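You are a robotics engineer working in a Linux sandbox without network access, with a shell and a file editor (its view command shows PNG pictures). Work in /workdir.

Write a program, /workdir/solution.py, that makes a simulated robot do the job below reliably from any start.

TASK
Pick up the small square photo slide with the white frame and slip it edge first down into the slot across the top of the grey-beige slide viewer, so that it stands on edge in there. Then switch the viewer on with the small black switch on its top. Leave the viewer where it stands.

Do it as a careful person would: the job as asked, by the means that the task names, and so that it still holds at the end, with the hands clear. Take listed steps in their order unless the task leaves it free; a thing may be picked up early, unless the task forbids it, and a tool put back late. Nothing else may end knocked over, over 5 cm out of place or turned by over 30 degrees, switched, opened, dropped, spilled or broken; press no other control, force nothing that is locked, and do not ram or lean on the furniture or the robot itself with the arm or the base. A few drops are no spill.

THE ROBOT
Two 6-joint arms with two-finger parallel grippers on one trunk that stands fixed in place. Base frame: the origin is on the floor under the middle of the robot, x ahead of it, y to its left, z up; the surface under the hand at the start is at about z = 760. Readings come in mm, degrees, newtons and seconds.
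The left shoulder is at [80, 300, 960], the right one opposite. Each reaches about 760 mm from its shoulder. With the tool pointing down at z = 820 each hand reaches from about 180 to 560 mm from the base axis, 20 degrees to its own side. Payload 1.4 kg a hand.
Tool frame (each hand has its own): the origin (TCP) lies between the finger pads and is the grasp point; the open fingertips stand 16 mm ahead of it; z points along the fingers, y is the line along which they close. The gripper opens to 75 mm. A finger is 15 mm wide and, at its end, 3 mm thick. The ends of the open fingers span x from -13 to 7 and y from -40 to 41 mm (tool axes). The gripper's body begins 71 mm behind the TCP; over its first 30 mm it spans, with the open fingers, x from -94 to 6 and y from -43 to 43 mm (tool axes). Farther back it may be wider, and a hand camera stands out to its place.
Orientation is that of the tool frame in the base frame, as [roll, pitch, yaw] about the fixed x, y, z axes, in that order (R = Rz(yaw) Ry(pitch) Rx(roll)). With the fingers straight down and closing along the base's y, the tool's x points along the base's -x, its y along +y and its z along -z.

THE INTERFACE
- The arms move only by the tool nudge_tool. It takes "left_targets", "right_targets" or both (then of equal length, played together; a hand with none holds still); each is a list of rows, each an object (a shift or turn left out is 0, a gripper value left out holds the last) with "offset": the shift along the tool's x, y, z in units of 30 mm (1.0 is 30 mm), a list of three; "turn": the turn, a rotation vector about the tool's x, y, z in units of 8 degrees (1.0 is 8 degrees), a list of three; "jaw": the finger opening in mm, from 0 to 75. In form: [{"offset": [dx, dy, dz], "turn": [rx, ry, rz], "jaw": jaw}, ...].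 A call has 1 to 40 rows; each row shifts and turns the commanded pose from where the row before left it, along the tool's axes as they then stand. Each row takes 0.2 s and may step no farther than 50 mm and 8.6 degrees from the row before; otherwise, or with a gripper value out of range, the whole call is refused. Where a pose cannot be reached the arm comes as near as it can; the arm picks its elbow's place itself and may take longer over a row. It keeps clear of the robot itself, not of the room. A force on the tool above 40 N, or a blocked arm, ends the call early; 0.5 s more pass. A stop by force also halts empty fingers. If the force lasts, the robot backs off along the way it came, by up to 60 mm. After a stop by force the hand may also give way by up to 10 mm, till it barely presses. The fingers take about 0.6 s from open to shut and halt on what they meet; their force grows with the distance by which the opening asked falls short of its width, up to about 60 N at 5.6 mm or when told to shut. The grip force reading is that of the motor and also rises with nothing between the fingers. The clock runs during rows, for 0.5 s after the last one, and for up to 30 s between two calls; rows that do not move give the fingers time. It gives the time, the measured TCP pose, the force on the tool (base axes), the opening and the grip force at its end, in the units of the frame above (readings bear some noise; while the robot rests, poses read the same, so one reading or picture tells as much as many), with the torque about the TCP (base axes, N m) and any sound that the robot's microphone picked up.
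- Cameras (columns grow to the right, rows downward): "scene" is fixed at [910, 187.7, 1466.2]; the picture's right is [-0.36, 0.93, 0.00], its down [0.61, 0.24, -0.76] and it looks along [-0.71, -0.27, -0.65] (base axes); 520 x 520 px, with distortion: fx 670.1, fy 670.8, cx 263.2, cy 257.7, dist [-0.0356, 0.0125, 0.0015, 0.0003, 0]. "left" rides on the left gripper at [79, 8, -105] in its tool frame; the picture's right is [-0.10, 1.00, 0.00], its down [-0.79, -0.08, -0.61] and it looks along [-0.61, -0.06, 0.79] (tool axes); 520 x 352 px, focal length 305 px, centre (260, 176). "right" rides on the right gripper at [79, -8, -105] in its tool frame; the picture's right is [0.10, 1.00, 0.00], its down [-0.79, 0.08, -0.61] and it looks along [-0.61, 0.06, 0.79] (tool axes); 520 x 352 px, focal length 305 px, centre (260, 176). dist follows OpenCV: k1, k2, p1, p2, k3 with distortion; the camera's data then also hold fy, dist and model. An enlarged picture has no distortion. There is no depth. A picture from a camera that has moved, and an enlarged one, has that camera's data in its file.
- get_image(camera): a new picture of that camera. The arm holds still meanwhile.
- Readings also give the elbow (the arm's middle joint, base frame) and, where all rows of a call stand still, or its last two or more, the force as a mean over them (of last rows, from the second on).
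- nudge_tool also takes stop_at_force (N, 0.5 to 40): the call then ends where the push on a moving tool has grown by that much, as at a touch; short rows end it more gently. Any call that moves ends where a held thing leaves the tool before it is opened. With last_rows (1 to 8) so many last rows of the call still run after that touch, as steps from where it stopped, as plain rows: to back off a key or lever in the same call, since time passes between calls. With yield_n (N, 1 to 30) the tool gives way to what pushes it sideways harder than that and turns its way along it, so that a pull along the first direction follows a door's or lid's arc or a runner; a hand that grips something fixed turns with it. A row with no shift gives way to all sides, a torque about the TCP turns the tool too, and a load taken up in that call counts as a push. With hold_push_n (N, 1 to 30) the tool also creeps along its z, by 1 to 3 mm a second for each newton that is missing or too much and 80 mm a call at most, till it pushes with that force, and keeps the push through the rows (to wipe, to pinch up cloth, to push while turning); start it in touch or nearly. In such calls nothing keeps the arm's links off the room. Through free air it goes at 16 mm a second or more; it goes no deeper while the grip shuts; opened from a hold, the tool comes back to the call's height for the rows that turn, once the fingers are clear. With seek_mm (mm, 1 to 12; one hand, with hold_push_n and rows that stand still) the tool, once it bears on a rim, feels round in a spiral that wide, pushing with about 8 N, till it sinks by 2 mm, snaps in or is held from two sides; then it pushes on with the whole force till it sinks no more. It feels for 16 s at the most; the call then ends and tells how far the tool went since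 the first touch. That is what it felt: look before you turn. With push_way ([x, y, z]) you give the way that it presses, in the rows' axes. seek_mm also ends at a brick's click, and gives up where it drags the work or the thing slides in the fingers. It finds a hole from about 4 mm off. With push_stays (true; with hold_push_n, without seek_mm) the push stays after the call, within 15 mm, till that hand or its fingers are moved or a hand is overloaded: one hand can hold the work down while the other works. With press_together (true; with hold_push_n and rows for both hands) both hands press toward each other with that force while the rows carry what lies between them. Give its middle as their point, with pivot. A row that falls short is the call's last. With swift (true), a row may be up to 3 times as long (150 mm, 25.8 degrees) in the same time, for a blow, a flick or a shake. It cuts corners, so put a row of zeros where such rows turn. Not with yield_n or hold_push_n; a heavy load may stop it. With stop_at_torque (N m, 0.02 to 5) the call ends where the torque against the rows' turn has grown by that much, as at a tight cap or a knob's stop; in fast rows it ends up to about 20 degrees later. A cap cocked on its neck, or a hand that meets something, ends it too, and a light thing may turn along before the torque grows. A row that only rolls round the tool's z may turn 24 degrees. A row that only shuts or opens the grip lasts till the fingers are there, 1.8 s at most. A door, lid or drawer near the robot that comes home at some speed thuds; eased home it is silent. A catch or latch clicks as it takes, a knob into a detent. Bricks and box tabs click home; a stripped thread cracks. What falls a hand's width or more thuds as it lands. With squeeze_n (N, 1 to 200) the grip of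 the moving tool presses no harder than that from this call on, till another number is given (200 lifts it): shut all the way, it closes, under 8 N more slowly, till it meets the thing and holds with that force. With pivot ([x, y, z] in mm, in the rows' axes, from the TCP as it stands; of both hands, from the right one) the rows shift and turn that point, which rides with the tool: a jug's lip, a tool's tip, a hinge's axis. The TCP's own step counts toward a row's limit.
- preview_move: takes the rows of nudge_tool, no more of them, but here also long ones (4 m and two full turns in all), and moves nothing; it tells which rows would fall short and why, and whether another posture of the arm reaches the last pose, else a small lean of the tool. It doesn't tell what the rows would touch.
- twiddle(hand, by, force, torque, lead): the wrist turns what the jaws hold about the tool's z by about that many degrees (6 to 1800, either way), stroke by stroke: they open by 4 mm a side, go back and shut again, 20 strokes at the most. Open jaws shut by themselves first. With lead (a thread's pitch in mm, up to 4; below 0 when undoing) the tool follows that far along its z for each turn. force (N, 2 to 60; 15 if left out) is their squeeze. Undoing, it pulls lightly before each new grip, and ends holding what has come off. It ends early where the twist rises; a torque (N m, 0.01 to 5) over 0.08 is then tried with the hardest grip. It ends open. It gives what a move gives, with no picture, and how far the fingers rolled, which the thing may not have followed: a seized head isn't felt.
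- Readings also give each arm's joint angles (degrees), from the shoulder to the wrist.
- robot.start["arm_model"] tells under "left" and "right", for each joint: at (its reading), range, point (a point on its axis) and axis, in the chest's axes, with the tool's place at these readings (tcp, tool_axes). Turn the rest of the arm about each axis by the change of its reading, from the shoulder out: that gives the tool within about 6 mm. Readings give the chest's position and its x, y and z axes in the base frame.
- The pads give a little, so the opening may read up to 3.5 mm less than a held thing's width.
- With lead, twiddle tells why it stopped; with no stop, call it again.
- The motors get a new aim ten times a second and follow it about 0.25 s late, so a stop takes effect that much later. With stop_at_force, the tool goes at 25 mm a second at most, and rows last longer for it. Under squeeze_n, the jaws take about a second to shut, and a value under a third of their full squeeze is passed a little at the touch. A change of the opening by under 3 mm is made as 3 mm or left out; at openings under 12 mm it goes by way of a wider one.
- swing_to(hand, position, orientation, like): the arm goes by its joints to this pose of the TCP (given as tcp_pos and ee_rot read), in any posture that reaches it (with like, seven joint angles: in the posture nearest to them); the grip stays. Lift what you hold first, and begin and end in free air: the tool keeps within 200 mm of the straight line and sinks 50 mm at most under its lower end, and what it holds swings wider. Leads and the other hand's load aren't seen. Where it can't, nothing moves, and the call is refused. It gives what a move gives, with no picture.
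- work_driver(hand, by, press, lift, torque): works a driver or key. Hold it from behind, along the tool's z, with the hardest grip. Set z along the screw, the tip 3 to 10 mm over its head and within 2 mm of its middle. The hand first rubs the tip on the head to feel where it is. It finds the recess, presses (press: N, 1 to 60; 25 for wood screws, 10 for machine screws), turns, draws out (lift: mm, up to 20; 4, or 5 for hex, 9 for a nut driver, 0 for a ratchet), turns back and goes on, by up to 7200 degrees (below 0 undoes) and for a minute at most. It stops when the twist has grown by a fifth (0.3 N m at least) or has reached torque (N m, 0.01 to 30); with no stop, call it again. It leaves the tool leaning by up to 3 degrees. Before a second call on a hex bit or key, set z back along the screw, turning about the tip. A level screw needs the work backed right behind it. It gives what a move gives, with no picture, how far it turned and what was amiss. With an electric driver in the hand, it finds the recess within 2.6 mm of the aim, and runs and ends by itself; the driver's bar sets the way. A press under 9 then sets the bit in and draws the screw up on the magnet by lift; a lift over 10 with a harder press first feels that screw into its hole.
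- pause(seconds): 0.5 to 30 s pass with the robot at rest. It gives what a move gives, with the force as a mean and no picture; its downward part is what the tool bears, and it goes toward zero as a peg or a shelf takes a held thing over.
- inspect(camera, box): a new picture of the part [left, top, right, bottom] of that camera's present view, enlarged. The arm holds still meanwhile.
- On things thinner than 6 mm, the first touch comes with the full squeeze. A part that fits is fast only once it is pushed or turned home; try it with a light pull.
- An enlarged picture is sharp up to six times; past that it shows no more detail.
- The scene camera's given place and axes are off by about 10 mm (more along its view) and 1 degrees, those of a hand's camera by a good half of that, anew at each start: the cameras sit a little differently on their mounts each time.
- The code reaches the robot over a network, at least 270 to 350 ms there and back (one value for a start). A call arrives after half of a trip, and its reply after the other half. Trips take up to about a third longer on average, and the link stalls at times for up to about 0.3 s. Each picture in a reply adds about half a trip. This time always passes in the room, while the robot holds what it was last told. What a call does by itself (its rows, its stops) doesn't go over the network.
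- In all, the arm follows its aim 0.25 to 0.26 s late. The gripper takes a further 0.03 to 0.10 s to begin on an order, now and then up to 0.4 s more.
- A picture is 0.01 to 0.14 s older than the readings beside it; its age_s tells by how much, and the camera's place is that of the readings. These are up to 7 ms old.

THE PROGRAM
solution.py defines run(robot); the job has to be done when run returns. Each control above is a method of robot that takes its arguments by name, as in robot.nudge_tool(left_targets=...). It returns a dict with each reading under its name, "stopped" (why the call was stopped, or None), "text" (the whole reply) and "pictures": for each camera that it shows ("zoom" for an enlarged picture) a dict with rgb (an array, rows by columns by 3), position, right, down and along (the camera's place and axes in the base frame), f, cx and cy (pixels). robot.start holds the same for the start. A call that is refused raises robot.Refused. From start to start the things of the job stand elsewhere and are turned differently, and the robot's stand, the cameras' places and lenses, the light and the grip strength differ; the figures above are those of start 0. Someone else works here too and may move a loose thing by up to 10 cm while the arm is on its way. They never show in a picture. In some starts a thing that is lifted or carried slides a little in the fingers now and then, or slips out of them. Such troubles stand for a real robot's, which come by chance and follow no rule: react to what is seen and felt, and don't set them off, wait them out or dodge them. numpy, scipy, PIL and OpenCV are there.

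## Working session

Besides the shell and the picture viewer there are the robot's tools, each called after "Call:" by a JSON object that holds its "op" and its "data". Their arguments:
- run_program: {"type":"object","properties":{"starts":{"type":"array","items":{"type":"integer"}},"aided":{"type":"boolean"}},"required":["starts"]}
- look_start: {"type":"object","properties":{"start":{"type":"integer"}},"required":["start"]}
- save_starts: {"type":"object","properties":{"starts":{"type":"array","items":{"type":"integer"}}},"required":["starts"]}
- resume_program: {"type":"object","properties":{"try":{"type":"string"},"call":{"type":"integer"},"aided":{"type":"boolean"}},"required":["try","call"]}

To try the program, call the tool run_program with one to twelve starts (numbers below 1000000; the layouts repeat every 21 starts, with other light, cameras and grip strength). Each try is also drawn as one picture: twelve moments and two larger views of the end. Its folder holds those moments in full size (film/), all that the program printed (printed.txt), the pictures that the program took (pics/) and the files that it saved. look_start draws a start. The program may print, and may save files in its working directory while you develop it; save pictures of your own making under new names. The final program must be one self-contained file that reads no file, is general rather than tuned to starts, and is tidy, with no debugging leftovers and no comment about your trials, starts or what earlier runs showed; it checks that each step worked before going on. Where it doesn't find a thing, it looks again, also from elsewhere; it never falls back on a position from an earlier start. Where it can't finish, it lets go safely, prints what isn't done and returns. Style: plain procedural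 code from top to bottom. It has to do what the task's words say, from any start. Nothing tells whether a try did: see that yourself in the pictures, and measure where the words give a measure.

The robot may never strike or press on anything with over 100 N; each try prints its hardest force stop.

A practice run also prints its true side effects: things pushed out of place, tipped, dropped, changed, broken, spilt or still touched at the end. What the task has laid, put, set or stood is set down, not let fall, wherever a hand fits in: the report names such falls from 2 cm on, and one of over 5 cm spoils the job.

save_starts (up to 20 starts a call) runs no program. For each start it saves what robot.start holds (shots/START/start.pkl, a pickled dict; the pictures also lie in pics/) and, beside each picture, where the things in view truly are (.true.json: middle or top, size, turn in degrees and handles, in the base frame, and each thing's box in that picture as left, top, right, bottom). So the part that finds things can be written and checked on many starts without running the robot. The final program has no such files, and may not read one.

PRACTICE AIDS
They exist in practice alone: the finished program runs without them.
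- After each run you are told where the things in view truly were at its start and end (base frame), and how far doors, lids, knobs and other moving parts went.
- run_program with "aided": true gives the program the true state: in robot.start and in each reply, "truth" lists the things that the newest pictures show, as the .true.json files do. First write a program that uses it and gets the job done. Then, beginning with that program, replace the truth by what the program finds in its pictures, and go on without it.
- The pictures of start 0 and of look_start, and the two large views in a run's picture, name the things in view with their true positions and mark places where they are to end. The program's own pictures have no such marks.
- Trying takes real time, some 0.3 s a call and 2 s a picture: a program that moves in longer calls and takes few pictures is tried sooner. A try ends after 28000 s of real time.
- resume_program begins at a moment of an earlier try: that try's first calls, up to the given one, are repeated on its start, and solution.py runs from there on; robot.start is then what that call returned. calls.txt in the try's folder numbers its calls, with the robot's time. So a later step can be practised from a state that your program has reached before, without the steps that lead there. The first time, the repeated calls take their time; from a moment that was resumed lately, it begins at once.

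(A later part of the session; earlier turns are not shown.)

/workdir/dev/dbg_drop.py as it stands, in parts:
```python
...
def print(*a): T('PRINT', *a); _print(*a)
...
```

```bash
cd /workdir && sed -n 420,830p solution.py
```

```text
    for narrowing in (1.0, 0.4, 0.15):
        edges = edges_for(np.linalg.inv(frame)[:3, 3])
        reach = int(np.clip(3 * scale * narrowing * spread[:3].max(), 6, 90))
        contrast, slope = edge_profiles(picture, frame, edges, reach)
        strength = np.nan_to_num(contrast / (contrast + 25), nan=0.15)
        apart = np.subtract.outer(np.arange(2 * reach + 1), np.arange(2 * reach + 1)) / (1 + reach / 15)
        strength = (strength[:, None] / (1 + apart ** 2)).max(axis=2)
        so_far = gap(np.eye(4), np.linalg.inv(guess) @ frame)
        middle, cover = np.zeros(6), np.diag((spread * narrowing * 1.2) ** 2)
        for _ in range(4):
            steps = np.r_[[middle], random.multivariate_normal(middle, cover, 3000)]
            columns = np.clip(np.rint(steps @ slope.T).astype(int) + reach, 0, 2 * reach)
            score = strength[np.arange(len(edges)), columns].sum(axis=1)
            score -= 0.1 * (((steps + so_far) / spread) ** 2).sum(axis=1)
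            best = steps[np.argsort(-score)[:40]]
            middle, cover = best[0], np.cov(best.T)
        frame = frame @ stepped(np.eye(4), middle)
    for reach in (5, 3, 3):
        edges = edges_for(np.linalg.inv(frame)[:3, 3])
        contrast, slope = edge_profiles(picture, frame, edges, reach)
        seen = np.isfinite(contrast).all(axis=1)
        contrast, slope, vague = contrast[seen], slope[seen], edges[seen, 6] * scale
        peak = np.argmax(contrast[:, 1:-1] * np.hanning(2 * reach + 5)[3:-3], axis=1) + 1
        before, at, after = [contrast[np.arange(len(peak)), peak + shift] for shift in (-1, 0, 1)]
        miss = peak - reach + np.clip((after - before) / np.maximum(2 * (2 * at - before - after), 1e-6), -1, 1)
        noise = np.sqrt(0.35 ** 2 + vague ** 2 + (6 / (at + 0.1)) ** 2)
        so_far, step = gap(np.eye(4), np.linalg.inv(guess) @ frame), np.zeros(6)
        for _ in range(6):
            weight = 1 / (noise ** 2 + (miss - slope @ step) ** 2 / 2)
            knowledge = slope.T @ (slope * weight[:, None]) + np.diag(spread ** -2)
            step = np.linalg.solve(knowledge, slope.T @ (weight * miss) - so_far / spread ** 2)
        frame = frame @ stepped(np.eye(4), step)
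    found = (at > 9) & (np.abs(miss - slope @ step) < 1 + vague)
    return frame, found.sum() / max(len(found), 12), np.sqrt(np.diag(np.linalg.inv(knowledge)))


def viewer_guesses(picture, camera):
    """The poses on the table (camera frame) where the viewer's outline best meets the picture's edges."""
    shade = cv2.GaussianBlur(np.log(picture["clear"].mean(axis=2) + 20), (0, 0), 2.0)
    slopes = np.dstack(np.gradient(shade)[::-1])
    edges = viewer_edges(np.array([-150.0, 0.0, 250.0]))
    edges = edges[np.linalg.norm(edges[:, :3] - edges[:, 3:6], axis=1) > 8][::2]
    places = np.mgrid[330:660:6, -210:250:6, TABLE:TABLE + 1].reshape(3, -1).T
    found = []
    for heading in range(-36, 37, 12):
        ends = edges[:, :6].reshape(-1, 2, 3) @ turn([0, 0, heading]).T + places[:, None, None]
        pixels = project(picture, carry(np.linalg.inv(camera), ends))
        along, slope = unit(pixels[:, :, 1] - pixels[:, :, 0]), sample(slopes, pixels.mean(axis=2))
        across = np.abs(np.sum(slope[..., ::-1] * along * [1, -1], axis=2)) - np.abs(np.sum(slope * along, axis=2))
        score = np.nan_to_num(across / (np.abs(across) + 0.02), nan=0.05).mean(axis=1)
        found += [(score[index], pose(places[index], turn([0, 0, heading]))) for index in np.argsort(-score)[:30]]
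    guesses = []
    for _, guess in sorted(found, key=lambda entry: -entry[0]):
        if all(np.linalg.norm(gap(guess, other)) > 20 for other in guesses):
            guesses.append(guess)
    return [np.linalg.inv(camera) @ guess for guess in guesses[:5]]


def bright_patches(picture, levels):
    """Outlines of the patches that are whiter than their surroundings, at a number of thresholds."""
    white = cv2.GaussianBlur(picture["rgb"].min(axis=2), (0, 0), 0.7)
    for level in np.linspace(np.percentile(white, 5), white.max() - 3, levels):
        for contour in cv2.findContours(np.uint8(white > level), cv2.RETR_CCOMP, cv2.CHAIN_APPROX_SIMPLE)[0]:
            if len(contour) >= 4 and cv2.contourArea(contour, True) < -100:
                yield contour


def white_squares(picture):
    """Corner pixels of bright four-sided patches."""
    found = []
    for contour in bright_patches(picture, 26):
        hull = cv2.convexHull(contour)
        corners = cv2.approxPolyN(hull, 4).reshape(-1, 2).astype(np.float32) if len(hull) >= 4 else []
        if len(corners) != 4 or cv2.contourArea(contour) < 0.85 * cv2.contourArea(corners):
            continue
        if all(np.abs(corners.mean(axis=0) - other.mean(axis=0)).max() > 2 for other in found):
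            found.append(corners[::-1] if cv2.contourArea(corners, True) > 0 else corners)
    return found


def find_ring(picture, camera):
    """The rocker's white O, cast on a level plane: its x and y, and its length over its width.

    camera is in the viewer's frame. The O looks stretched when its end of the rocker is up.
    """
    rings = []
    for contour in bright_patches(picture, 16):
        sight = rays(picture, contour[:, 0]) @ camera[:3, :3].T
        outline = camera[:2, 3] + sight[:, :2] / sight[:, 2:] * (RING[2] - camera[2, 3])
        moments = cv2.moments(np.float32(outline))
        if 7 < moments["m00"] < 45:
            x, y, along, across = [moments[name] / moments["m00"] for name in ("m10", "m01", "mu20", "mu02")]
            if 3.5 < 4 * across ** 0.5 < 6.5 and moments["m00"] > 12 * (along * across) ** 0.5:
                rings.append([x, y, (along / across) ** 0.5])
    groups = [[other for other in rings if np.allclose(ring[:2], other[:2], atol=1.0)] for ring in rings]
    best = max(groups, key=len, default=[])
    return np.median(best, axis=0) if len(best) > 3 else None


def square_poses(picture, corners):
    """Poses (camera frame) of the slide's upper face that fit four corner pixels."""
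    square = np.array([(-1, 1, 0), (1, 1, 0), (1, -1, 0), (-1, -1, 0)]) * SLIDE / 2
    _, turns, places, _ = cv2.solvePnPGeneric(square, rays(picture, corners[::-1])[:, :2].copy(), np.eye(3), None,
                                              flags=cv2.SOLVEPNP_IPPE_SQUARE)
    return [pose(place.ravel(), cv2.Rodrigues(rotation)[0]) for rotation, place in zip(turns, places)]


# ---------------------------------------------------------------- planning

def square(frame, margin=0.0):
    """Corners of the slide at this pose, moved out by a margin."""
    return carry(frame, np.array([(1, 1, 0), (1, -1, 0), (-1, -1, 0), (-1, 1, 0)]) * (SLIDE / 2 + margin))


def box_points(low, high):
    marks = [np.linspace(first, last, int((last - first) / 22) + 2) for first, last in zip(low, high)]
    return np.reshape(np.meshgrid(*marks), (3, -1)).T


def hand_points(jaw, held=None):
    """Points all over the fingers, the gripper's body, its camera and a held slide."""
    points = [box_points(*box) for box in HAND_BOXES] + ([] if held is None else [square(held)])
    for side in (1, -1):
        sections = finger_sections(jaw, side)
        rings = np.linspace(sections[:-1], sections[1:], 4)
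        points.append(np.linspace(rings[:, :, :2], rings[:, :, 2:], 6).reshape(-1, 3))
    return np.concatenate(points)


def with_wrist(points, joints):
    """These points on the tool and those of the wrist's motor, which does not roll with it."""
    return np.r_[points, box_points(*WRIST_BOX) @ turn([0, 0, joints[5]]) + ROLL_AXIS]


def room(viewer, points):
    """Least distance of these points from the viewer and its switch."""
    if viewer is None:
        return points[:, 2].min() - TABLE - ROCKER[2]
    points = carry(np.linalg.inv(viewer), points)
    return min(viewer_distance(points).min(), np.linalg.norm(points - ROCKER, axis=1).min() - 14)


def route(arm, end, points):
    """Joint angles on the way to these, with the shoulder lifted to pass over things, or None."""
    best, least = None, np.inf
    for lift in (0, 7, 14, 21, 28):
        raised = np.array([0, -lift, 0, 0, 0, 0])
        corners = [arm["joints"], arm["joints"] + raised, end + raised, end] if lift else [arm["joints"], end]
        path = [joints for first, second in zip(corners, corners[1:]) for joints in sweep(first, second)]
        hands = [carry(righted(arm, forward(arm, joints)[0]), with_wrist(points, joints)) for joints in path]
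        spaces = np.array([min(room(arm["viewer"], hand), hand[:, 2].min() - TABLE) for hand in hands])
        cost = (np.maximum(45 - spaces, 0) ** 2).sum() / 45 + lift / 2
        if spaces.min() > 8 and cost < least:
            best, least = path, cost
    return best


def travel(arm, goal, jaw=None):
    end = joints_for(arm, goal, arm["home"])
    points = hand_points(max(arm["jaw"], jaw or 0), arm["held"])
    path = None if end is None else route(arm, end, points)
    if path is None:
        raise Setback("there is no clear way to a pose")
    follow(arm, path, jaw)


def way_out(grip):
    """The direction in which the hand leaves a grip: one from which its camera still sees the place."""
    return UP if grip[2, 0] >= 0 else -grip[:3, 2]


def headroom(arm, start, joints, way, most=110):
    """How far the hand can go this way from a pose."""
    for height in range(0, most, 10):
        joints = joints_for(arm, shifted(start, (height + 10) * way), joints, margin=4.0)
        if joints is None:
            return height
    return most


def quarters(slide):
    return [slide @ pose(axes=turn([0, 0, angle])) for angle in (0, 90, 180, 270)]


def grip_for(lean):
    """The tool's pose in the slide's frame: a fingertip at each side, down on the table.

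    At a lean that suits the slot the fingers take the rear end, and the slide's x points to the free one.
    """
    axes = leaning(0, lean)
    tip = [BITE - SLIDE / 2 if lean in SLOT_LEANS else 0.0, 0.0, -THICK / 2]
    return pose(tip - axes @ (HEEL if lean >= 0 else TOE), axes)


def grip_cost(arm, grip, jaw=APPROACH_JAW):
    """How awkward it is to come down to this pose; infinite if it can't be done."""
    joints = joints_for(arm, grip, arm["home"], margin=5.0)
    top = 0 if joints is None else headroom(arm, grip, joints, way_out(grip))
    if top < 40:
        return np.inf
    hand = carry(grip, with_wrist(hand_points(jaw), joints))
    spaces = [room(arm["viewer"], hand + height * way_out(grip)) for height in np.linspace(0, top, 5)]
    if min(spaces) < 10 or spaces[-1] < 25:
        return np.inf
    spare = (np.abs(arm["range"].T - joints) / MARGIN_SHARE).min()
    return max(20 - spare, 0) / 2 + max(25 - min(spaces), 0) + (110 - top) / 15


def best_grip(arms, slide, tried):
    """The arm (the first one by preference), side of the slide and lean that serve best, or None.

    Grips like those already tried count as worse; the chosen one is added to them.
    """
    options = []
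    for rank, arm in enumerate(arms):
        for lean in SLOT_LEANS + OTHER_LEANS:
            for side in quarters(slide):
                grip = side @ grip_for(lean)
                cost = grip_cost(arm, grip) + 6 * rank
                cost += SLOT_LEANS[0] - lean if lean in SLOT_LEANS else 22 + abs(lean) / 4
                cost += 15 * sum(hand == arm["hand"] and np.abs(gap(grip, old)).max() < 12 for hand, old in tried)
                options.append((cost, arm, side, lean))
    cost, arm, side, lean = min(options, key=lambda option: option[0])
    if cost > 55:
        return None
    tried.append((arm["hand"], side @ grip_for(lean)))
    return arm, side, lean


def clear_of(viewer, places):
    """Level distance of places on the table from the viewer."""
    return viewer_distance(carry(np.linalg.inv(viewer), places) * [1, 1, 0] + [0, 0, 15])


def best_drag(arms, slide):
    """The arm, its pose with the fingertips on the slide, and the shift that takes the slide to open table."""
    place, viewer, options = slide[:3, 3], arms[0]["viewer"], []
    side = 1 if place[1] > viewer[1, 3] else -1
    goal = [viewer[0, 3] - 5, viewer[1, 3] + side * 190, place[2]]
    shifts = [turn([0, 0, angle]) @ [75, 0, 0] for angle in range(0, 360, 15)]
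    shifts = [by for by in shifts if clear_of(viewer, np.linspace(place, place + by, 9)[1:]).min()
              > min(clear_of(viewer, place), 50)]
    by = min(shifts, key=lambda by: np.linalg.norm(place + by - goal), default=np.zeros(3))
    for arm in arms:
        for heading in range(0, 360, 20):
            for lean in (-38, -25, -10, 10, 25):
                axes = leaning(heading, lean)
                touch = pose(place + THICK / 2 * UP - axes @ (HEEL if lean >= 0 else TOE), axes)
                cost = sum(grip_cost(arm, shifted(touch, by * part), 0) for part in (0, 0.5, 1))
                options.append((cost + abs(lean) / 4, arm, touch))
    cost, arm, touch = min(options, key=lambda option: option[0])
    if cost == np.inf:
        raise Setback("no hand can get at the slide where it lies")
    return arm, touch, by


def resting_place(arm):
    """Where on the table beside the viewer the held slide can be laid and then taken to suit the slot."""
    options, side, viewer = [], arm["side"], arm["viewer"]
    for ahead, aside in [(-35, 170), (-35, 210), (-5, 190), (-5, 240)]:
        place = [viewer[0, 3] + ahead, side * max(side * viewer[1, 3] + aside, aside), TABLE + THICK / 2]
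        for heading in range(65, 160, 15):
            slide = pose(place, turn([0, 0, -side * heading]))
            again = max(grip_cost(arm, slide @ pose(axes=turn([0, 0, error])) @ grip_for(SLOT_LEANS[0]))
                        for error in (-8, 8))
            options += [(again + grip_cost(arm, laid @ np.linalg.inv(arm["held"])) / 2, laid)
                        for laid in quarters(slide) if again < np.inf]
    cost, laid = min(options + [(np.inf, None)], key=lambda option: option[0])
    if cost == np.inf:
        raise Setback("there is no place to lay the slide")
    return laid


def in_slot(x, z, tip):
    """The slide's pose in the viewer's frame, with its lower edge here and its top tipped off the wall."""
    axes = turn([0, -tip, 0]) @ STANDING
    return pose([x, 0, z] - axes[:, 0] * SLIDE / 2, axes)


def holding_at(arm, x, z, tip):
    """The tool's pose that holds the slide so."""
    return arm["viewer"] @ in_slot(x, z, tip) @ np.linalg.inv(arm["held"])


def lower_edge(arm):
    """The two ends of the held slide's free edge, in the viewer's frame."""
    return square(np.linalg.inv(arm["viewer"]) @ tool_pose(arm) @ arm["held"])[:2]


def over_rocker(arm, lean, height):
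    """The tool's pose with the fingers' lowest corner this high over the rocker's raised end."""
    axes = leaning(180, lean)
    return arm["viewer"] @ pose(PRESS + height * UP - axes @ TOE, axes)


def switch_lean(arm):
    """The least lean at which this arm reaches the rocker with ease, or None."""
    return next((lean for lean in SWITCH_LEANS
                 if joints_for(arm, over_rocker(arm, lean, 36), arm["home"], margin=5.0) is not None), None)


def toe_place(arm):
    return carry(np.linalg.inv(arm["viewer"]) @ tool_pose(arm), TOE)


# ---------------------------------------------------------------- looking

def look(arm, points=None, hidden=()):
    """A picture from the hand, enlarged around these points if any.

    The fingers are blanked in it, and so is what lies behind each set of hidden points.
    """
    size, camera = np.array(arm["lens"]["rgb"].shape[1::-1], float), np.linalg.inv(eye_pose(arm))
    low, share = np.zeros(2), 1.0
    if points is not None:
        pixels = np.clip(project(arm["lens"], carry(camera, points)), 0, size)
        share = np.clip((np.ptp(pixels, axis=0) / size).max(), 0.2, 1.0)
        low = np.clip((pixels.min(axis=0) + pixels.max(axis=0) - share * size) / 2, 0, (1 - share) * size)
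    reply = arm["robot"].inspect(camera=arm["hand"], box=np.r_[low, low + share * size].round(1).tolist())
    picture = reply["pictures"]["zoom"]
    hulls = hand_hulls(arm["eye"], arm["jaw"]) + [carry(camera, hull) for hull in hidden]
    picture["clear"] = uncovered(picture, hulls)
    return picture


def corners_of(viewer, low, high):
    return carry(viewer, np.reshape(np.meshgrid(*zip(low, high)), (3, -1)).T)


def behind_slide(arm):
    return [] if arm["held"] is None else [square(tool_pose(arm) @ arm["held"], 1.5)]


def calibrate(arm):
    """Find the camera's true place on the hand from where it sees the fingertips, twice alike."""
    height, width = arm["lens"]["rgb"].shape[:2]
    box, eyes = [width / 4, height / 4, width * 3 / 4, height * 3 / 4], []
    for jaw in (None, 55, 75, 55, 75):
        if jaw:
            follow(arm, [joints_for(arm, shifted(tool_pose(arm), [8, 0, 0]))] * 3, jaw)
        picture = arm["robot"].inspect(camera=arm["hand"], box=box)["pictures"]["zoom"]
        eye = eye_from_tips(picture, arm["eye"], arm["jaw"])
        if eye is None:
            continue
        for other in eyes:
            if np.abs(gap(eye, other)).max() < 1.2:
                arm["eye"] = stepped(eye, gap(eye, other) / 2)
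                return
        eyes.append(eye)
    arm["eye"] = min(eyes, key=lambda eye: np.linalg.norm(gap(eye, arm["eye"])), default=arm["eye"])


def level_by(arm, seen, trust=1.0):
    """Right the arm's tilt by a level thing that its camera sees; gives that thing's pose."""
    arm["tilt"] = turn(trust * turn_of(levelling((eye_pose(arm) @ seen)[:3, 2]))) @ arm["tilt"]
    thing = eye_pose(arm) @ seen
    return pose(thing[:3, 3], levelling(thing[:3, 2]) @ thing[:3, :3])


def find_viewer(arm, picture):
    """Whether this picture, taken from above, shows the viewer; if so the arm keeps its pose."""
    found, hand = [], arm["read"][:3, 3]
    for guess in viewer_guesses(picture, eye_pose(arm)):
        seen, share, doubt = fit_edges(picture, guess, viewer_edges, [8, 6, 8, 3, 3, 5])
        viewer = eye_pose(arm) @ seen
        off_table = abs(viewer[:3, 2] @ (viewer[:3, 3] - hand) + hand[2] - TABLE - 2)
        if share > 0.75 and viewer[2, 2] > 0.985 and off_table < 20 and doubt[2] < 2:
            found.append((share - off_table / 200, seen))
    if found:
        arm["viewer"] = level_by(arm, max(found, key=lambda entry: entry[0])[1])
        arm["usual_tilt"] = arm["tilt"]
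    return bool(found)


def track_viewer(arm, spread, trust):
    """Measure the viewer anew, starting from where it is thought to be."""
    viewer, close = arm["viewer"], spread[0] < 5
    picture = look(arm, corners_of(viewer, (-34, -58, 35), (40, 58, 90)) if close else None, behind_slide(arm))
    seen, share, _ = fit_edges(picture, np.linalg.inv(eye_pose(arm)) @ viewer, viewer_edges, spread)
    if share < (0.45 if close else 0.62):
        raise Setback("the viewer is not seen where it was")
    arm["viewer"] = level_by(arm, seen, trust)


def slide_outline(eye):
    return rectangle_edges(SLIDE, SLIDE, OUTLINE, 1)


def find_slide(arm, picture):
    """The pose of a slide that lies flat on the table in this picture, if it shows one."""
    camera, level, found = eye_pose(arm), arm["viewer"][2, 3] + THICK / 2, []
    for corners in white_squares(picture):
        guess = max(square_poses(picture, corners), key=lambda guess: (camera @ guess)[2, 2])
        sight = camera[:3, :3] @ guess[:3, 3]
        stretch = (level - camera[2, 3]) / sight[2]
        if (camera @ guess)[2, 2] < 0.9 or abs(stretch - 1) > 0.22 or np.linalg.norm(sight) > 480:
            continue
        seen, share, _ = fit_edges(picture, guess, slide_outline, [2, 2, 4, 5, 5, 2])
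        slide, sight = camera @ seen, camera[:3, :3] @ seen[:3, 3]
        if share > 0.8 and slide[2, 2] > 0.975:
            place = camera[:3, 3] + sight * (level - camera[2, 3]) / sight[2]
            found.append((share - abs(stretch - 1), pose(place, levelling(slide[:3, 2]) @ slide[:3, :3])))
    return max(found, key=lambda entry: entry[0])[1] if found else None


def track_slide(arm, slide, margin):
    """Measure the lying slide anew; it must be within this margin of where it is thought to be."""
    picture = look(arm, square(slide, margin))
    expected = np.linalg.inv(eye_pose(arm)) @ slide
    guesses = [guess for corners in white_squares(picture) for guess in square_poses(picture, corners)
               if guess[:3, 2] @ expected[:3, 2] > 0.9 and np.linalg.norm((guess - expected)[:3, 3]) < margin + 6]
```

```bash
cd /workdir && sed -n 830,1209p solution.py
```

```text
               if guess[:3, 2] @ expected[:3, 2] > 0.9 and np.linalg.norm((guess - expected)[:3, 3]) < margin + 6]
    fits = [fit_edges(picture, guess, slide_outline, [2, 2, 4, 5, 5, 2]) for guess in guesses[:3] + [expected]]
    fits = [fit for fit in fits if fit[1] > 0.8 and fit[0][:3, 2] @ expected[:3, 2] > 0.975]
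    if not fits:
        raise Setback("the slide is not where it was")
    seen, _, doubt = max(fits, key=lambda fit: fit[1])
    seen = level_by(arm, seen, 1 / (1 + (doubt[3:5].max() / 0.9) ** 4))
    return min(quarters(seen), key=lambda side: np.linalg.norm(gap(side, slide)[3:]))


def fit_slide(arm, slide, spread, hidden=()):
    """The pose of the slide near this one, against any background, or None if it isn't there."""
    picture = look(arm, square(slide, 8), hidden)
    guess, outline = np.linalg.inv(eye_pose(arm)) @ slide, rectangle_edges(SLIDE, SLIDE, OUTLINE, 0)
    printed = [np.r_[outline, rectangle_edges(*window, THICK / 2, -1)] for window in WINDOWS]
    for faces in (printed, [outline]):
        fits = [fit_edges(picture, guess, lambda eye: edges, spread) for edges in faces]
        seen, share, _ = max(fits, key=lambda fit: fit[1])
        if share > 0.7:
            return eye_pose(arm) @ seen
    return None


def rear_block(arm):
    return [corners_of(arm["viewer"], *BLOCKS[1][:2])]


def check_hold(arm, hidden=(), lit=False):
    """Make sure that the slide is between the fingers, and see how it sits there.

    In shade a picture shows shifts of the slide well, but its tipping only when that is large.
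    """
    if abs(arm["jaw"] - SLIDE + 1) > 2.5:
        raise Setback("the fingers do not hold the slide by its edges")
    expected = tool_pose(arm) @ arm["held"]
    slide = fit_slide(arm, expected, [4, 1, 1.5, 3, 6, 2], hidden)
    if slide is not None:
        change = gap(np.eye(4), np.linalg.inv(expected) @ slide)
        if not lit and abs(change[2]) < 2 and abs(change[4]) < 9:
            change[2:5] = 0
        arm["held"] = arm["held"] @ stepped(np.eye(4), change)


def stands_in_slot(arm):
    seated = arm["viewer"] @ in_slot(0, FLOOR, 0)
    slide = fit_slide(arm, seated, [2, 2, 1.5, 1, 4, 2], rear_block(arm))
    return slide is not None and (np.abs(carry(np.linalg.inv(seated), slide[:3, 3])) < [6, 6, 10]).all()


def rocker_is_on(arm, span):
    """Whether the switch is on, as its white O shows; if it is off, its outline corrects the viewer's pose."""
    picture = look(arm, corners_of(arm["viewer"], ROCKER - [span, span, 0], ROCKER + [span, span, 12]))
    ring = find_ring(picture, np.linalg.inv(arm["viewer"]) @ eye_pose(arm))
    if ring is None:
        raise Setback("the switch's mark is not seen")
    if ring[2] > 1.0:
        return True
    guess = arm["viewer"] @ pose(ROCKER + np.r_[ring[:2] - RING[:2], 0], turn([0, ROCKER_TILT, 0]))
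    seen, share, _ = fit_edges(picture, np.linalg.inv(eye_pose(arm)) @ guess, rocker_edges, [5, 3, 5, 0.5, 0.5, 1])
    if share < 0.8:
        raise Setback("the switch's outline is not seen")
    arm["viewer"] = shifted(arm["viewer"], (eye_pose(arm) @ seen)[:3, 3] - carry(arm["viewer"], ROCKER))
    return False


# ---------------------------------------------------------------- the job's steps

def rise(arm, way=UP):
    """Take the hand up out of the things on the table."""
    tool = tool_pose(arm)
    height = headroom(arm, tool, arm["joints"], way, int(np.clip(TABLE + 115 - tool[2, 3], 0, 110)))
    if height:
        glide(arm, shifted(tool, height * way), pace=12)


def park(arm):
    if not arm["parked"]:
        travel(arm, pose([300, 380 * arm["side"], 930], leaning(180, 0)))
        arm["parked"] = True


def change_to(arms, arm):
    """Let this arm do the next step; gives the change from the last arm's measures to its own."""
    if arm is arms[0]:
        return np.eye(4)
    before = arm["viewer"] = arms[0]["viewer"]
    arms.reverse()
    park(arms[1])
    face_viewer(arm)
    return arm["viewer"] @ np.linalg.inv(before)


def survey(arm, want_slide=True):
    """Look over the table until the viewer and the lying slide have been seen; gives the slide or None.

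    A slide near the viewer is measured in one picture with it, if there is one that shows both.
    """
    found, slide, arm["tilt"] = False, None, arm["usual_tilt"]
    for x, y, z, lean in VIEWPOINTS:
        goal = pose([x, y * arm["side"], z], leaning(180, lean))
        if joints_for(arm, goal, arm["home"]) is None:
            continue
        travel(arm, goal, 75 if arm["held"] is None else None)
        picture = look(arm, hidden=behind_slide(arm))
        seen = find_viewer(arm, picture)
        found = found or seen
        if found and not want_slide:
            break
        lying = find_slide(arm, picture) if found else None
        if lying is not None:
            slide = lying
            if seen or clear_of(arm["viewer"], slide[:3, 3]) > 90:
                break
    if not found:
        arm["usual_tilt"] = np.eye(3)
        raise Setback("the viewer was not found")
    return slide


def face_viewer(arm):
    """Bring an empty hand before the viewer and measure it with that hand's own camera."""
    arm["tilt"] = arm["usual_tilt"]
    for lean in (-22, -32, -40):
        goal = arm["viewer"] @ pose([-75, 0, 155], leaning(180, lean))
        if joints_for(arm, goal, arm["home"]) is not None:
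            travel(arm, goal, 75)
            if find_viewer(arm, look(arm)):
                return
    survey(arm, want_slide=False)


def hover(arm, slide, grip):
    """Bring the open hand over a pose in the slide's frame, and measure the slide from there."""
    goal = slide @ grip
    joints = joints_for(arm, goal, arm["home"])
    if joints is None:
        raise Setback("the slide is out of this arm's reach")
    travel(arm, shifted(goal, headroom(arm, goal, joints, way_out(goal), 100) * way_out(goal)), APPROACH_JAW)
    return track_slide(arm, slide, 35)


def tips_off(arm, slide, grip):
    """How far each fingertip's lowest corner is from its place at this grip, in the slide's axes."""
    tips = (HEEL if grip[2, 0] >= 0 else TOE) + np.outer([1, -1], [0, arm["jaw"] / 2, 0])
    return carry(np.linalg.inv(slide) @ tool_pose(arm), tips) - carry(grip, tips)


def pick(arm, slide, lean):
    """Come down on the slide, looking again at each stage, and lift it by two edges."""
    grip = grip_for(lean)
    slide = hover(arm, slide, grip)
    for height in (30, 7, 7, 7, 7, 7, 7):
        settle(arm, shifted(slide @ grip, height * way_out(slide @ grip)), within=0.8 + height / 15)
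        slide = track_slide(arm, slide, 6 + height / 4)
        off = tips_off(arm, slide, grip)
        if height < 10 and np.abs(off - height * way_out(grip))[:, :2].max() < 2.2 and np.ptp(off[:, 2]) < 1.5:
            break
    for _ in range(4):
        before = off[:, 2].max()
        glide(arm, shifted(slide @ grip, -4 * UP), pace=4)
        slide = track_slide(arm, slide, 6)
        off = tips_off(arm, slide, grip)
        if off[:, 2].max() < 1.0 or before - 0.7 < off[:, 2].max() < 2.5:
            break
    if np.abs(off[:, :2]).max() > 5 or off[:, 2].max() > 2.5:
        raise Setback("the fingers did not come down beside the slide")
    arm["held"] = np.linalg.inv(tool_pose(arm)) @ slide
    set_jaw(arm, 0, squeeze_n=SQUEEZE)
    check_hold(arm, lit=True)
    glide(arm, shifted(tool_pose(arm), 15 * way_out(slide @ grip)), pace=5)
    rise(arm, way_out(slide @ grip))
    check_hold(arm, lit=True)


def touch_down(arm, goal):
    """Lower the hand at about this pose until its fingertips, or what they hold, bear on something."""
    settle(arm, shifted(goal, 18 * UP), within=2.0)
    for _ in range(8):
        height = arm["read"][2, 3]
        glide(arm, shifted(tool_pose(arm), -5 * UP), pace=3)
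        if arm["read"][2, 3] > height - 1.0 and height < goal[2, 3] + 10:
            break


def drag(arm, slide, touch, by):
    """Set the shut fingertips on the slide and draw it over the table."""
    grip = np.linalg.inv(slide) @ touch
    slide = hover(arm, slide, grip)
    set_jaw(arm, 0)
    touch_down(arm, slide @ grip)
    glide(arm, shifted(tool_pose(arm), by), pace=6)
    rise(arm, way_out(touch))


def let_go(arm):
    arm["held"] = None
    set_jaw(arm, APPROACH_JAW - 4)


def lay_down(arm):
    """Set the held slide on the table, where and how it can be taken to suit the slot."""
    laid = resting_place(arm)
    goal = laid @ np.linalg.inv(arm["held"])
    travel(arm, shifted(goal, 40 * way_out(goal)))
    check_hold(arm, lit=True)
    touch_down(arm, laid @ np.linalg.inv(arm["held"]))
    let_go(arm)
    rise(arm, way_out(goal))


def present(arm):
    """Carry the held slide round the viewer's corner and bring it upright before the wall."""
    arm["tilt"] = arm["usual_tilt"]
    aside = toe_place(arm)[1]
    if abs(aside) > 90:
        travel(arm, shifted(holding_at(arm, -35, 90, -22), arm["viewer"][:3, 1] * np.clip(aside, -130, 130)))
    travel(arm, holding_at(arm, -40, 100, -22))
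    check_hold(arm)
    try:
        track_viewer(arm, [8, 8, 8, 2, 2, 4], 1.0)
    except Setback:
        survey(arm, want_slide=False)
        travel(arm, holding_at(arm, -40, 100, -22))
        track_viewer(arm, [8, 8, 8, 2, 2, 4], 1.0)
    settle(arm, holding_at(arm, -18, 72, 0), within=2.0)
    check_hold(arm)
    track_viewer(arm, [3, 3, 3, 1, 0.6, 1.5], 0.8)


def sight_slot(arm):
    check_hold(arm, rear_block(arm))
    track_viewer(arm, [2, 2, 2, 0.5, 0.3, 0.7], 0.5)
    return lower_edge(arm)


def enter_slot(arm):
    """Line the slide's edge up with the slot and start it in; if it meets the rim, try nearer the wall."""
    for aim in (AIM, AIM + 1.5, AIM + 3):
        settle(arm, holding_at(arm, aim - 4, MOUTH + 7, 2), pace=6)
        for _ in range(8):
            ends = sight_slot(arm)
            if np.abs(ends[:, 0] - aim).max() < 1.2 and abs(ends[:, 1].mean()) < 1.2 and ends[0, 2] < MOUTH + 6:
                break
            settle(arm, holding_at(arm, aim, MOUTH + 3.5, 2), pace=4, within=0.8)
        above = arm["aim"]
        glide(arm, holding_at(arm, aim, MOUTH - 10, 2), pace=3)
        if sight_slot(arm)[:, 2].max() < MOUTH - 3:
            return
        ease_off(arm, above)
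    raise Setback("the slide did not go into the slot")


def seat(arm):
    """Lower the slide down the slot, which guides it, as far as the fingers may go, and let go."""
    edge = lower_edge(arm).mean(axis=0)
    depth = min(edge[2] - FLOOR, toe_place(arm)[2] - MOUTH - 2)
    goal = shifted(tool_pose(arm), arm["viewer"][:3, :3] @ [-0.7, -edge[1] / 2, -depth])
    for _ in range(3):
        if gap(tool_pose(arm), goal)[2] < -2.5:
            glide(arm, goal, pace=4)
    let_go(arm)
    glide(arm, shifted(tool_pose(arm), arm["viewer"][:3, :3] @ [-20, 0, 30]))
    rise(arm)


def recover(arm):
    """Bring the hand up, and empty, after a setback."""
    if abs(arm["jaw"] - SLIDE + 1) > 2.5:
        arm["held"] = None
    rise(arm)
    if arm["held"] is not None:
        lay_down(arm)


def fetch(arms, slide, tried):
    """Whether the slide has been taken to suit the slot; if not, it has been moved to where it can be."""
    arms[1]["viewer"] = arms[0]["viewer"]
    choice = best_grip(arms, slide, tried)
    if choice is None:
        arm, touch, by = best_drag(arms, slide)
        change = change_to(arms, arm)
        drag(arm, change @ slide, change @ touch, by)
        return False
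    arm, side, lean = choice
    pick(arm, change_to(arms, arm) @ side, lean)
    if lean not in SLOT_LEANS:
        lay_down(arm)
    return lean in SLOT_LEANS


def load_viewer(arms):
    """Get the slide into the slot, starting over from a fresh look after each setback."""
    tried = []
    for _ in range(14):
        try:
            recover(arms[0])
            park(arms[1])
            slide = survey(arms[0])
            if slide is not None:
                if not fetch(arms, slide, tried):
                    continue
                present(arms[0])
                enter_slot(arms[0])
                seat(arms[0])
            face_viewer(arms[0])
            if stands_in_slot(arms[0]):
                return
            if slide is None:
                change_to(arms, arms[1])
            raise Setback("the slide is not seen standing in the slot")
        except Setback as setback:
            print("Looking again:", setback)
    raise Setback("the slide could not be put into the slot")


def press_rocker(arm, lean):
    """Set the shut fingers on the rocker's raised end and push harder until it clicks or they slip."""
    settle(arm, over_rocker(arm, lean, 8), within=1.5)
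    settle(arm, over_rocker(arm, lean, 3), pace=3, within=0.8)
    above = arm["aim"]
    glide(arm, over_rocker(arm, lean, -4), pace=3)
    for _ in range(15):
        drift = toe_place(arm) - PRESS
        if "click" in arm["reply"]["text"] or np.abs(drift[:2]).max() > 6 or drift[2] < -9:
            break
        back = (np.clip(drift, -1, 1) - drift) * [1, 1, 0]
        push(arm, -2.3 * UP, arm["viewer"][:3, :3] @ back)
    ease_off(arm, above)
    glide(arm, over_rocker(arm, lean, 27))


def switch_on(arms):
    """Press the rocker until it is seen to be on."""
    for attempt in range(7):
        try:
            rise(arms[0])
            arms[1]["viewer"] = arms[0]["viewer"]
            best, other = sorted(arms, key=lambda arm: -(switch_lean(arm) or -90))
            arm = other if attempt % 3 == 2 and switch_lean(other) else best
            if attempt and arm is arms[0]:
                face_viewer(arm)
            change_to(arms, arm)
            lean = switch_lean(arm)
            if lean is None:
                raise Setback("the hand does not reach the switch")
            travel(arm, over_rocker(arm, lean, 34), 0)
            if rocker_is_on(arm, 32):
                return
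            for _ in range(8):
                settle(arm, over_rocker(arm, lean, 27), within=1.5)
                if rocker_is_on(arm, 22):
                    return
                if np.abs(toe_place(arm) - PRESS)[:2].max() < 2:
                    break
            press_rocker(arm, lean)
            if rocker_is_on(arm, 25):
                return
            raise Setback("the switch did not flip")
        except Setback as setback:
            print("Looking again:", setback)
    raise Setback("the switch could not be pressed")


def run(robot):
    arms = [make_arm(robot, hand) for hand in ("right", "left")]
    left_to_do = ["the slide is not in the slot", "the viewer is not switched on"]
    try:
        for arm in arms:
            calibrate(arm)
        load_viewer(arms)
        left_to_do.pop(0)
        switch_on(arms)
        print("Done: the slide stands in the slot and the viewer is on.")
    except (Setback, robot.Refused) as setback:
        print("Not done:", " and ".join(left_to_do) + ":", setback)
    try:
        recover(arms[0])
        park(arms[0])
    except (Setback, robot.Refused) as setback:
        print("The hand could not be taken clear:", setback)
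```

```bash
cd /workdir && python3 - <<'E'
import ast,re,collections
src=open('solution.py').read()
t=ast.parse(src)
print('long lines',[i+1 for i,l in enumerate(src.splitlines()) if len(l)>120])
names=collections.Counter(n.id for n in ast.walk(t) if isinstance(n,ast.Name) and isinstance(n.ctx,ast.Load))
tops=[]
for n in t.body:
    if isinstance(n,(ast.FunctionDef,ast.ClassDef)): tops.append(n.name)
    elif isinstance(n,ast.Assign):
        tops+= [m.id for x in n.targets for m in ast.walk(x) if isinstance(m,ast.Name)]
print('unused top',[x for x in tops if not names[x]])
print('dups',[x for x,c in collections.Counter(tops).items() if c>1])
for f in t.body:
    if isinstance(f,ast.FunctionDef):
        st={n.id for n in ast.walk(f) if isinstance(n,ast.Name) and isinstance(n.ctx,ast.Store)}|{a.arg for a in f.args.args}
        ld={n.id for n in ast.walk(f) if isinstance(n,ast.Name) and isinstance(n.ctx,ast.Load)}
        u=st-ld-{'_'}
        if u: print(f.name,u)
print([l for l in src.splitlines() if '#' in l and '-----' not in l])
print(re.findall(r'truth|open\(|pickle|imwrite',src))
E
```

```text
long lines []
unused top ['run']
dups []
slide_outline {'eye'}
[]
[]
```

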